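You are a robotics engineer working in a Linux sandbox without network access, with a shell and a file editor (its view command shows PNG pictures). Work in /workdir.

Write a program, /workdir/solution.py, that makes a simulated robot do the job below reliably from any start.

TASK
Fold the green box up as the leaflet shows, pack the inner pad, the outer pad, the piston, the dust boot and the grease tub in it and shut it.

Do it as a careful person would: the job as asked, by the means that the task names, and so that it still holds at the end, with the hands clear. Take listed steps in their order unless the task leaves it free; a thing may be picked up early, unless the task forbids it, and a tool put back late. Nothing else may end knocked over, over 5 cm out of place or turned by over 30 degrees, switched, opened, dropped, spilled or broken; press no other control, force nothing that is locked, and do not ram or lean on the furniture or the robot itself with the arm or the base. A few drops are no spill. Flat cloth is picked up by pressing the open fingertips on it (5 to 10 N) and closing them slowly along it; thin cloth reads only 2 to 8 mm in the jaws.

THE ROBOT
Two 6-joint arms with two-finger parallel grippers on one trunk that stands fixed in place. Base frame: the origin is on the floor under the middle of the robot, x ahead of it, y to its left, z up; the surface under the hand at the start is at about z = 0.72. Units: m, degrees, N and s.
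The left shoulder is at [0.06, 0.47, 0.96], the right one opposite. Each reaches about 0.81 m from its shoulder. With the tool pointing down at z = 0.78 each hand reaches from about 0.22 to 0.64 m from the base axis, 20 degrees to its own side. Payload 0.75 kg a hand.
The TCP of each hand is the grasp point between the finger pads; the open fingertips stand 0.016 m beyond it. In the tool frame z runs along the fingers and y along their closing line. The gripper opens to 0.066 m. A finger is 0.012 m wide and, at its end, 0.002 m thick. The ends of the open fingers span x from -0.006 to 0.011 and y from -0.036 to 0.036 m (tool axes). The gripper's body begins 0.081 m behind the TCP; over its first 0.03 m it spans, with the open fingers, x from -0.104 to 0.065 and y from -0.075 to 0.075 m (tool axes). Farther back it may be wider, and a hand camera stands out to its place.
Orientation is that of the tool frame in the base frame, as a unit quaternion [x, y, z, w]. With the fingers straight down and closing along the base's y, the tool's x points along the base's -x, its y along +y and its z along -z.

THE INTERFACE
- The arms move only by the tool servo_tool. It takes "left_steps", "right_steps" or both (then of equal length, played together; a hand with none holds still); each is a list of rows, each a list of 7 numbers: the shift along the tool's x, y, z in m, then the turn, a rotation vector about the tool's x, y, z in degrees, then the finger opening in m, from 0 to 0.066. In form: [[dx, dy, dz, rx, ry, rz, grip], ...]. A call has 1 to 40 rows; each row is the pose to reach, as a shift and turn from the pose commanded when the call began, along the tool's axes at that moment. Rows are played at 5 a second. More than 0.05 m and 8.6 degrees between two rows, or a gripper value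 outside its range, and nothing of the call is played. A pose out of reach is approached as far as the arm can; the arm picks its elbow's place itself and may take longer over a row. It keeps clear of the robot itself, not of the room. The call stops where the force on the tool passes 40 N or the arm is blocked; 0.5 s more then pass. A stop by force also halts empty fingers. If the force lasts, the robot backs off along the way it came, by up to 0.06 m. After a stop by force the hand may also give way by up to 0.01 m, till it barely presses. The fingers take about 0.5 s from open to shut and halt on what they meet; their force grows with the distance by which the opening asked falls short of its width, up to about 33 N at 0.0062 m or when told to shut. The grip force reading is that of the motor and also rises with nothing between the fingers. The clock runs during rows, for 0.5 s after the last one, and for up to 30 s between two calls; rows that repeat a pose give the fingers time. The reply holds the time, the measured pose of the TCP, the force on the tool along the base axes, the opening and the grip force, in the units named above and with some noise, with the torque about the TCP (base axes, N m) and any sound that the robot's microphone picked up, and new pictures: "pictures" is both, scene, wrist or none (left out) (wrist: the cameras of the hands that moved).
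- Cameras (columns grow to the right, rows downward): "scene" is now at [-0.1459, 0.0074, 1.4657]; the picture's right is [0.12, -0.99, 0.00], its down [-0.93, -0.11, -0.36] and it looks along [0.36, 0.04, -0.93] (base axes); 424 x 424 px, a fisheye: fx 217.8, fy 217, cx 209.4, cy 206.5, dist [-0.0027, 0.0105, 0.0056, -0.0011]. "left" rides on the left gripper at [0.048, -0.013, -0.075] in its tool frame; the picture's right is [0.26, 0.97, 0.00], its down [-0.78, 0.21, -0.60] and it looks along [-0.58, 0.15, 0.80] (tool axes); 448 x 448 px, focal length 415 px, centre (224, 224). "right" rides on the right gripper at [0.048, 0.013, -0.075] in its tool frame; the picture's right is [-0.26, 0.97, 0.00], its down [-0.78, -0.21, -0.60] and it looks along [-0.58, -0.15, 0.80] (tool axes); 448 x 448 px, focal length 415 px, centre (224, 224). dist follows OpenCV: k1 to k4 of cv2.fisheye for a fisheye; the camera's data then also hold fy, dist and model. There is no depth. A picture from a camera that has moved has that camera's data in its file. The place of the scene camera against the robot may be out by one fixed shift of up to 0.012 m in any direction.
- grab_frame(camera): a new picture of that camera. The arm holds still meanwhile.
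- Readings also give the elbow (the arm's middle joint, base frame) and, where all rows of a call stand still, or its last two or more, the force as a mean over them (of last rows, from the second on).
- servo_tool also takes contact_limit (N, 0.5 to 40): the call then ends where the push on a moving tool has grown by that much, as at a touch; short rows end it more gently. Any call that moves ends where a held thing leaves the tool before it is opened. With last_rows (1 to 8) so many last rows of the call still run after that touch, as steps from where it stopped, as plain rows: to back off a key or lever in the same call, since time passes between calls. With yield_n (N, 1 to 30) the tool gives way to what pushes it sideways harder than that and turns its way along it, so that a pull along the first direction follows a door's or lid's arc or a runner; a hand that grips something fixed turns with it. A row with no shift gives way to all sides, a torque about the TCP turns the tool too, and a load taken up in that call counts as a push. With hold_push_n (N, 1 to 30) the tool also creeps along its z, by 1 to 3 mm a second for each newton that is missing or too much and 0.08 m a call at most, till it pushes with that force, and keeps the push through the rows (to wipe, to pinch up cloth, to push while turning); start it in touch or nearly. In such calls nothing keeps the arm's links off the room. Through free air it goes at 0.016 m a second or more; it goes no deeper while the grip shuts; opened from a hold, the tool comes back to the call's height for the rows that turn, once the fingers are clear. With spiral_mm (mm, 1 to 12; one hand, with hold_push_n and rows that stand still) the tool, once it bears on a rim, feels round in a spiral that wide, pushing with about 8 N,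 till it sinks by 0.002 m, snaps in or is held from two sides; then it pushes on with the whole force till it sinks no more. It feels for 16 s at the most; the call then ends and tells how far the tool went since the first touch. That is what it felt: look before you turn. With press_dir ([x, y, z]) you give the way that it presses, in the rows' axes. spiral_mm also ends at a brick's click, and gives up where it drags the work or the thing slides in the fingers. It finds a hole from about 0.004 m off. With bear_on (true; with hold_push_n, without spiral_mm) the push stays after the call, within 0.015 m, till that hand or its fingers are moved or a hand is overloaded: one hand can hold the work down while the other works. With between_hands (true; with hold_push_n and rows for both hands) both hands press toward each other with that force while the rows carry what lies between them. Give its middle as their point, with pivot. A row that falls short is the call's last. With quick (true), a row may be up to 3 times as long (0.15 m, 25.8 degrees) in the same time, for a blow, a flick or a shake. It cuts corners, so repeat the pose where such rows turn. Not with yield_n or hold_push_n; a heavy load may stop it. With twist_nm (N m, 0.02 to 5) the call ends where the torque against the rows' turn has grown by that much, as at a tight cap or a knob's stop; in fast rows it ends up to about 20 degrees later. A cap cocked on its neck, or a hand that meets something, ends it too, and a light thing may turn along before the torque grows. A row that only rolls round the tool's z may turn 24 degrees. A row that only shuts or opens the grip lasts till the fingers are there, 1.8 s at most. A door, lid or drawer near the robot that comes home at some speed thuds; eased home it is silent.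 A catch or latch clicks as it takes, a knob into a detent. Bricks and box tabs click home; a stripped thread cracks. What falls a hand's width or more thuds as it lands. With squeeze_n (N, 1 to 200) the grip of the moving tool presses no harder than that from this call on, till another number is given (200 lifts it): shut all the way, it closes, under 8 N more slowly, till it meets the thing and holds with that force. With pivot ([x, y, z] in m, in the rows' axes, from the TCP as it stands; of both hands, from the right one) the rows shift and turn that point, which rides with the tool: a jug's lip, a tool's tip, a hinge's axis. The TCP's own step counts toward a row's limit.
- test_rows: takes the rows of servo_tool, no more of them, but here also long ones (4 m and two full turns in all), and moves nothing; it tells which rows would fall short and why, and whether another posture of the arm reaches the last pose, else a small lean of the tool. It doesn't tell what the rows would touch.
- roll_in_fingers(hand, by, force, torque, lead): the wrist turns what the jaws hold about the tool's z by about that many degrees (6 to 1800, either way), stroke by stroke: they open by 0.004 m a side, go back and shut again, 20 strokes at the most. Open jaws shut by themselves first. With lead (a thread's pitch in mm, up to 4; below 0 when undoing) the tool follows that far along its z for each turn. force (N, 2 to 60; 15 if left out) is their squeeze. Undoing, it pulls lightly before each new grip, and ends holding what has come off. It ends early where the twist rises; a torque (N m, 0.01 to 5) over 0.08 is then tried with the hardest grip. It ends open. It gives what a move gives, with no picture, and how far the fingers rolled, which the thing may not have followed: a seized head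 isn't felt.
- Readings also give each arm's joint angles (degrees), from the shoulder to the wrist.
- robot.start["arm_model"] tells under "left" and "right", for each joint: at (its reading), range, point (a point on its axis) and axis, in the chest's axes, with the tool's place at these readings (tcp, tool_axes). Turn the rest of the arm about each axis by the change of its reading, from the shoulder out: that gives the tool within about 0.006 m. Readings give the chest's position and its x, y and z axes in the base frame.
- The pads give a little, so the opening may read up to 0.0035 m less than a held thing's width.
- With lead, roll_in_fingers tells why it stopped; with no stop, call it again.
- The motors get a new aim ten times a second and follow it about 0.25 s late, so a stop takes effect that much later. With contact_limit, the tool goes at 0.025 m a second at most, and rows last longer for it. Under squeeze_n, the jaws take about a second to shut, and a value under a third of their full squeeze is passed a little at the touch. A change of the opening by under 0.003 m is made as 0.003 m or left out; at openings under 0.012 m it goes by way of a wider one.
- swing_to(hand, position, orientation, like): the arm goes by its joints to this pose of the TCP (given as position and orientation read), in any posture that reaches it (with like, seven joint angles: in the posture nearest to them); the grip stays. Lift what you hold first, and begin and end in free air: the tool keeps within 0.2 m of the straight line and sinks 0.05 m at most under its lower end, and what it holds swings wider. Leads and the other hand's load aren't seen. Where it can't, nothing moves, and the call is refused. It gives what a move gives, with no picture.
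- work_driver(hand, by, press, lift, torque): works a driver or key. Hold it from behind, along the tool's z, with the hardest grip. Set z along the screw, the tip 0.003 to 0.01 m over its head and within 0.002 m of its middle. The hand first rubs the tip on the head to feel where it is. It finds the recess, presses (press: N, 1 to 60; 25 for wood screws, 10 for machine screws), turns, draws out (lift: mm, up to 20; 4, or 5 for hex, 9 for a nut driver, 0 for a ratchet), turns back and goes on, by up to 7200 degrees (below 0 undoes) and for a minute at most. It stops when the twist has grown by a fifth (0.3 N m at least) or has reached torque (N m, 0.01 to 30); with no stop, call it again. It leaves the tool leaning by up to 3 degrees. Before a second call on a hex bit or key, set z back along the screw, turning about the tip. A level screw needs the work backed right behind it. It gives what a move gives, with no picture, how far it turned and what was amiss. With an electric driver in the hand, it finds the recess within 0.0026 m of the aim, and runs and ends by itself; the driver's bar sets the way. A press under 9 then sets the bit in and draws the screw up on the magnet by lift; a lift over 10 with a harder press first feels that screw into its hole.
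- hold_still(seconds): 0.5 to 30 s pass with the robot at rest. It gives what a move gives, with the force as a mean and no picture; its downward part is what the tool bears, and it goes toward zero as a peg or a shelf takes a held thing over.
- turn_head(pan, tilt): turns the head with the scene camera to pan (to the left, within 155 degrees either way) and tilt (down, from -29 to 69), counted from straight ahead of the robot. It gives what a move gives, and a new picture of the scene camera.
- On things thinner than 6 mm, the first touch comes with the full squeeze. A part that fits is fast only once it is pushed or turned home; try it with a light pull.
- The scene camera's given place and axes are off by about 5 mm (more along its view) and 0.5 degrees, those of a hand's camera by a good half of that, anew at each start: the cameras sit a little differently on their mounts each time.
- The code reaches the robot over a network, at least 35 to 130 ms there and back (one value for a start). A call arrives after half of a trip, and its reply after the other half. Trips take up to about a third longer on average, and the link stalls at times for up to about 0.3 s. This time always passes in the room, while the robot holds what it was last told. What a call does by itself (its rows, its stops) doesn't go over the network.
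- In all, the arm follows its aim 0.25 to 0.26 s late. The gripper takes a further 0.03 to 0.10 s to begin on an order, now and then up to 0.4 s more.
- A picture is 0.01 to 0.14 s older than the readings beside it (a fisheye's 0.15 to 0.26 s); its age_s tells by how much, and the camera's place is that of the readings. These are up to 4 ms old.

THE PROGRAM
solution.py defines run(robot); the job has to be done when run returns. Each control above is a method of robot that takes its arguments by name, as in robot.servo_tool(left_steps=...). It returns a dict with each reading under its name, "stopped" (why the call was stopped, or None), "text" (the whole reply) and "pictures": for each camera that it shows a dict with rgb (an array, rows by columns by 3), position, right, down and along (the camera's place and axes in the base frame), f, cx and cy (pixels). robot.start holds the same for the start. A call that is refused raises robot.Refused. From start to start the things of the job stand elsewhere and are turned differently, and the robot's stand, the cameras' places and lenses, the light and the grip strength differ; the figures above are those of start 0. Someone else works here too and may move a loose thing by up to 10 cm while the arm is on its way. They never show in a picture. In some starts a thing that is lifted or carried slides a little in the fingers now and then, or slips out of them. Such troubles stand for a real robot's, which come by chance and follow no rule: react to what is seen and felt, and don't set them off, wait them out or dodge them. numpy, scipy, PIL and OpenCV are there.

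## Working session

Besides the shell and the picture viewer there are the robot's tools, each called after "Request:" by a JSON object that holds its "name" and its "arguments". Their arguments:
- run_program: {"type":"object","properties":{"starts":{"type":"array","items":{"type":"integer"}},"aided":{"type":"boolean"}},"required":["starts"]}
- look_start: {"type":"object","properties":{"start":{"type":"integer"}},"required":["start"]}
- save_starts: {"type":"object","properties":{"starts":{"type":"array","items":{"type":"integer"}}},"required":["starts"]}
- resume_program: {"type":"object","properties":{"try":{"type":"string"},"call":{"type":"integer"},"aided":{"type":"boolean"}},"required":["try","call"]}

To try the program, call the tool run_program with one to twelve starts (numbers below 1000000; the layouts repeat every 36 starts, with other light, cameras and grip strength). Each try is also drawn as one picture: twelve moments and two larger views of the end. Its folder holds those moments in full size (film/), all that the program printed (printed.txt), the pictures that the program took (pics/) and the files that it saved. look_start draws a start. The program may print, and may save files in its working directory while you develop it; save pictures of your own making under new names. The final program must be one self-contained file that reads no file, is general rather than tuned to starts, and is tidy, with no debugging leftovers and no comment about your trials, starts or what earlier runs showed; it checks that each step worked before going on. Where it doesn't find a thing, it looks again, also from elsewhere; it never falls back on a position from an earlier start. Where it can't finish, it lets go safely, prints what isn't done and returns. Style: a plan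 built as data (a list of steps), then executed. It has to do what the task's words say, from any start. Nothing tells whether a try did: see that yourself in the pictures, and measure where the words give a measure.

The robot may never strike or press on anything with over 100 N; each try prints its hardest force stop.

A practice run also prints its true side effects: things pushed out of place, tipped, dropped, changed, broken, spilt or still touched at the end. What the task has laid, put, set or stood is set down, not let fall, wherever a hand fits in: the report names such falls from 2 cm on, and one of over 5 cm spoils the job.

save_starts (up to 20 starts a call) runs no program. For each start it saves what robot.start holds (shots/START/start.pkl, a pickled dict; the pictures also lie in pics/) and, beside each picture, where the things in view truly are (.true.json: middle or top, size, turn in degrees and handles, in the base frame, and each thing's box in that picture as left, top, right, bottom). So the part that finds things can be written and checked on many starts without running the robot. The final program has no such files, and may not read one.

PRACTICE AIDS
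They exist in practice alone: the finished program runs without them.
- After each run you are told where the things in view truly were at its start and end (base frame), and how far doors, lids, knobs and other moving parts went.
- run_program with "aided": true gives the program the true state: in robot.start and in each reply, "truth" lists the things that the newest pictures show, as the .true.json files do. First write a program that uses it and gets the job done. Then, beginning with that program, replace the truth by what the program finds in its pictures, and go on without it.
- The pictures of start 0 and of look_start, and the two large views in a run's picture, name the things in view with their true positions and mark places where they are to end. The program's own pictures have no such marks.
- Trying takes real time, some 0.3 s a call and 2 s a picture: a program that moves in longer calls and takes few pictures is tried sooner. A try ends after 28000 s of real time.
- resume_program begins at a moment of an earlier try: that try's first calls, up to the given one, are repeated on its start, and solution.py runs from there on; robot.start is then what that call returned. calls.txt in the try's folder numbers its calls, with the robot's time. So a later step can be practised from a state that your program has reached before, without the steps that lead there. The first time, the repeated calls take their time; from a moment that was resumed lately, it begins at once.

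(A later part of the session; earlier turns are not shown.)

View /tmp/ends.png

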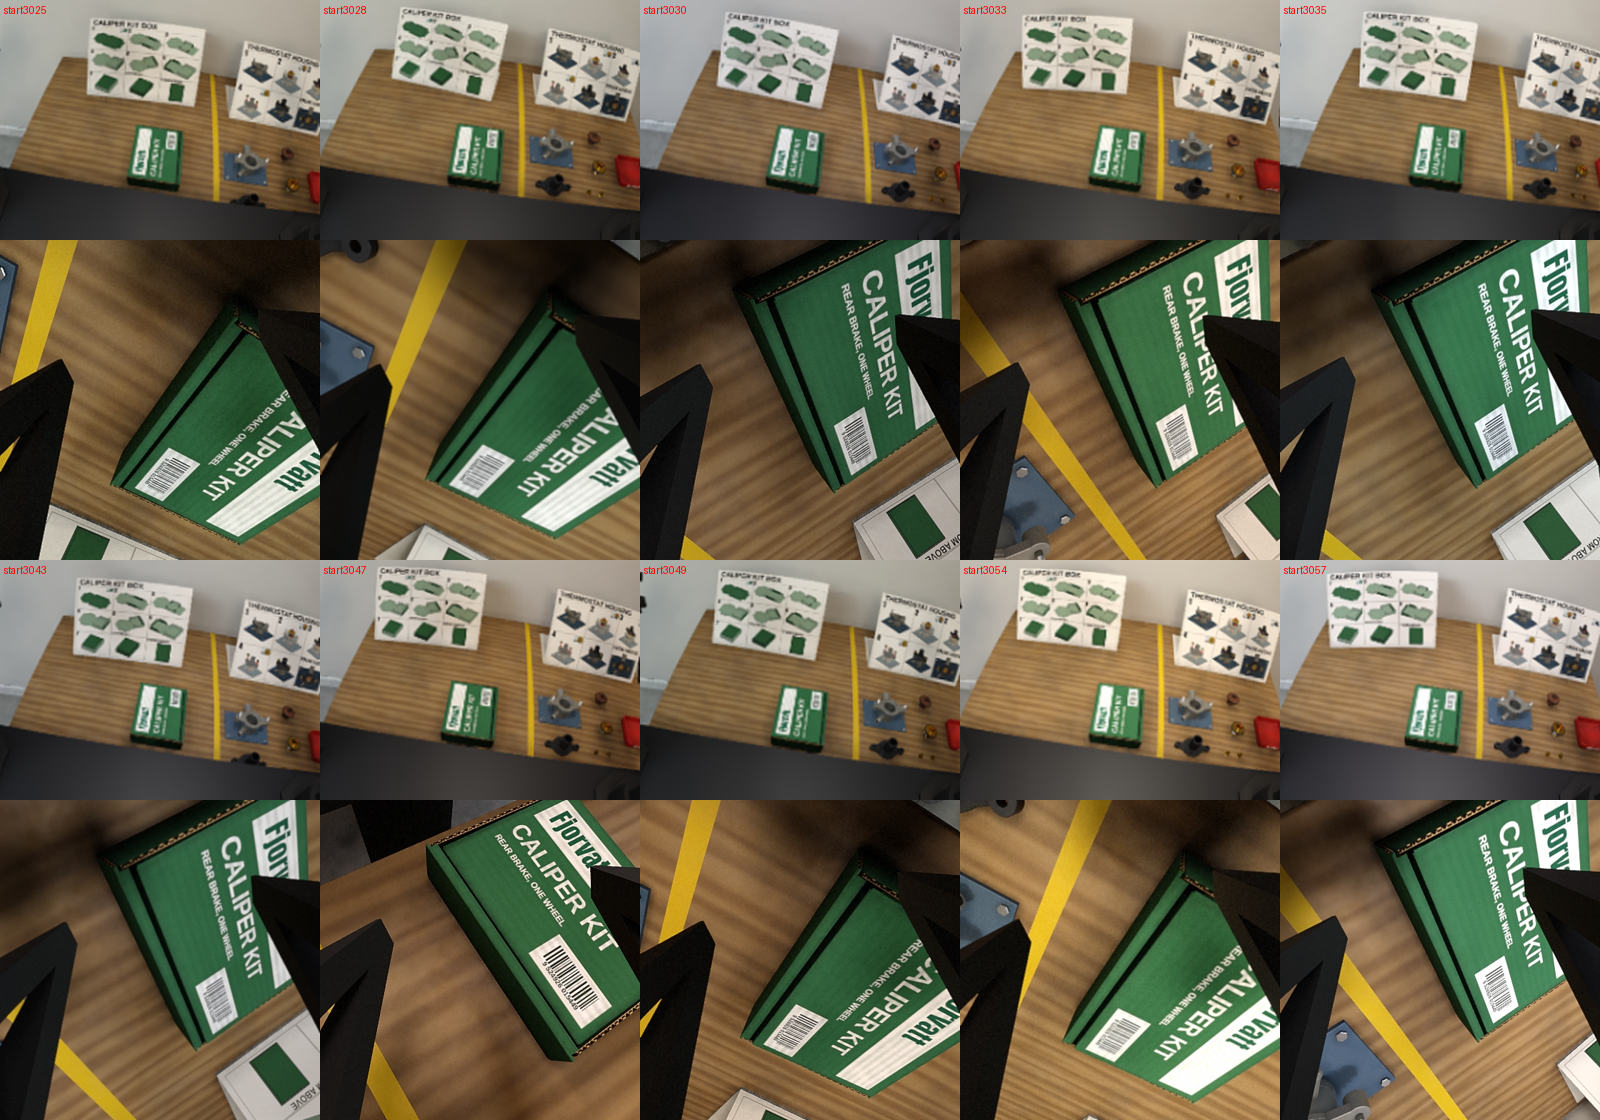

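View /tmp/tray.png

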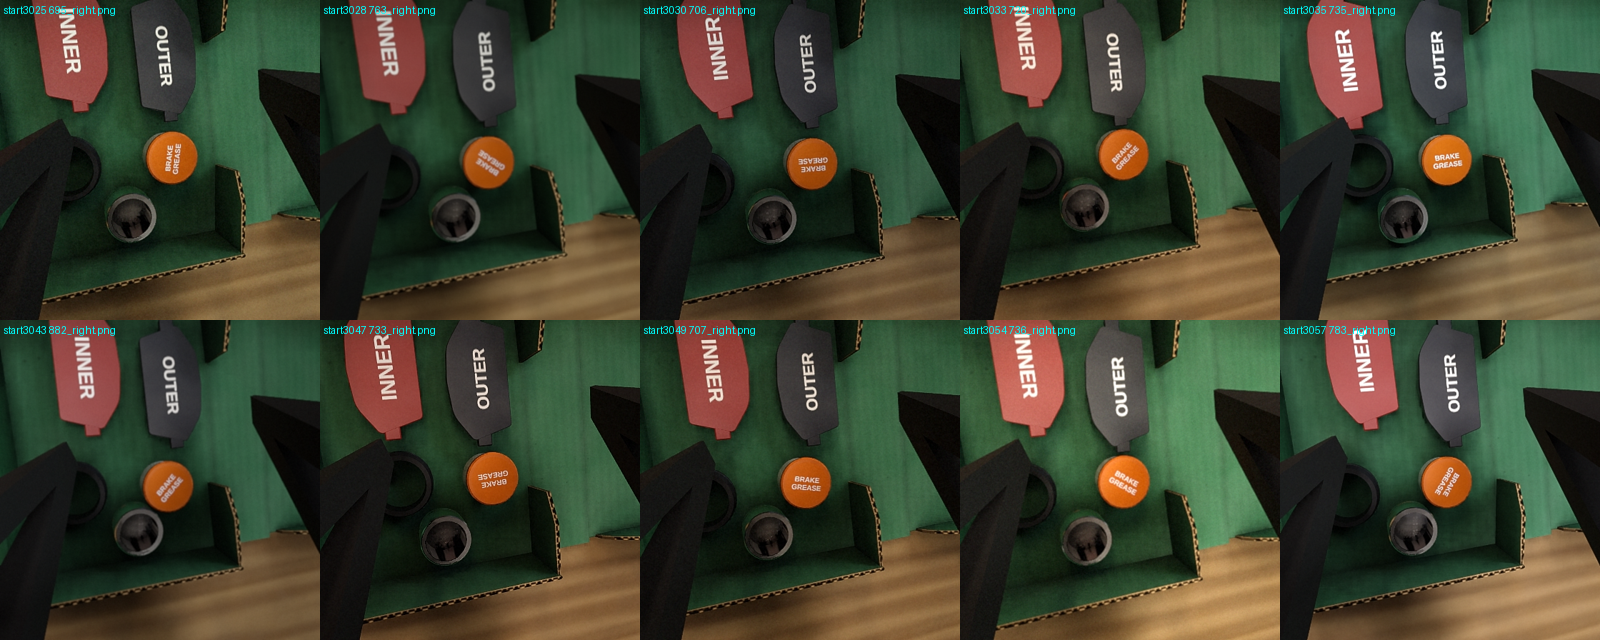

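View /workdir/runs/085_start3043/film.png

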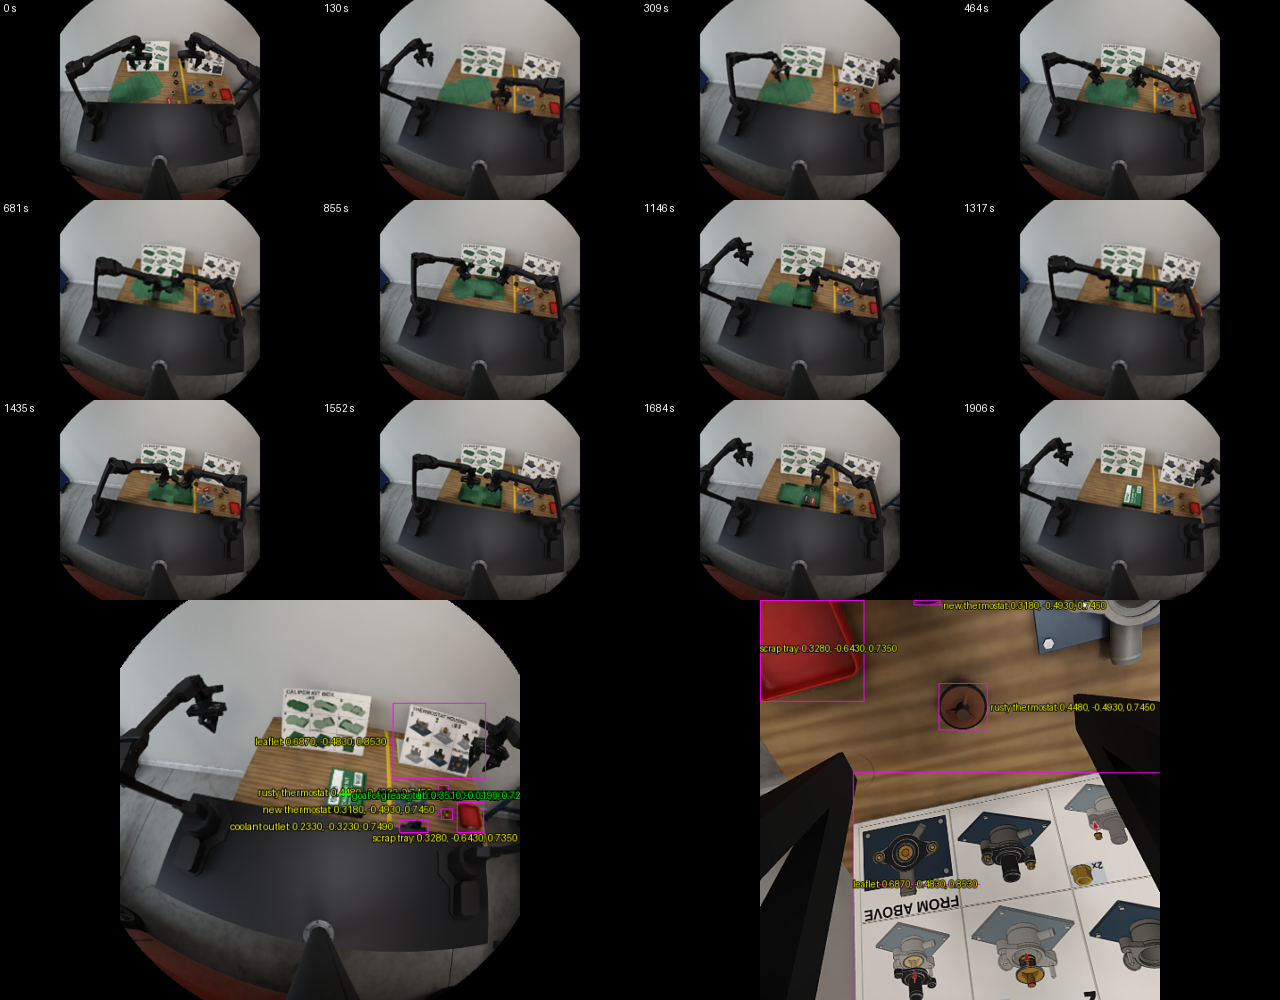

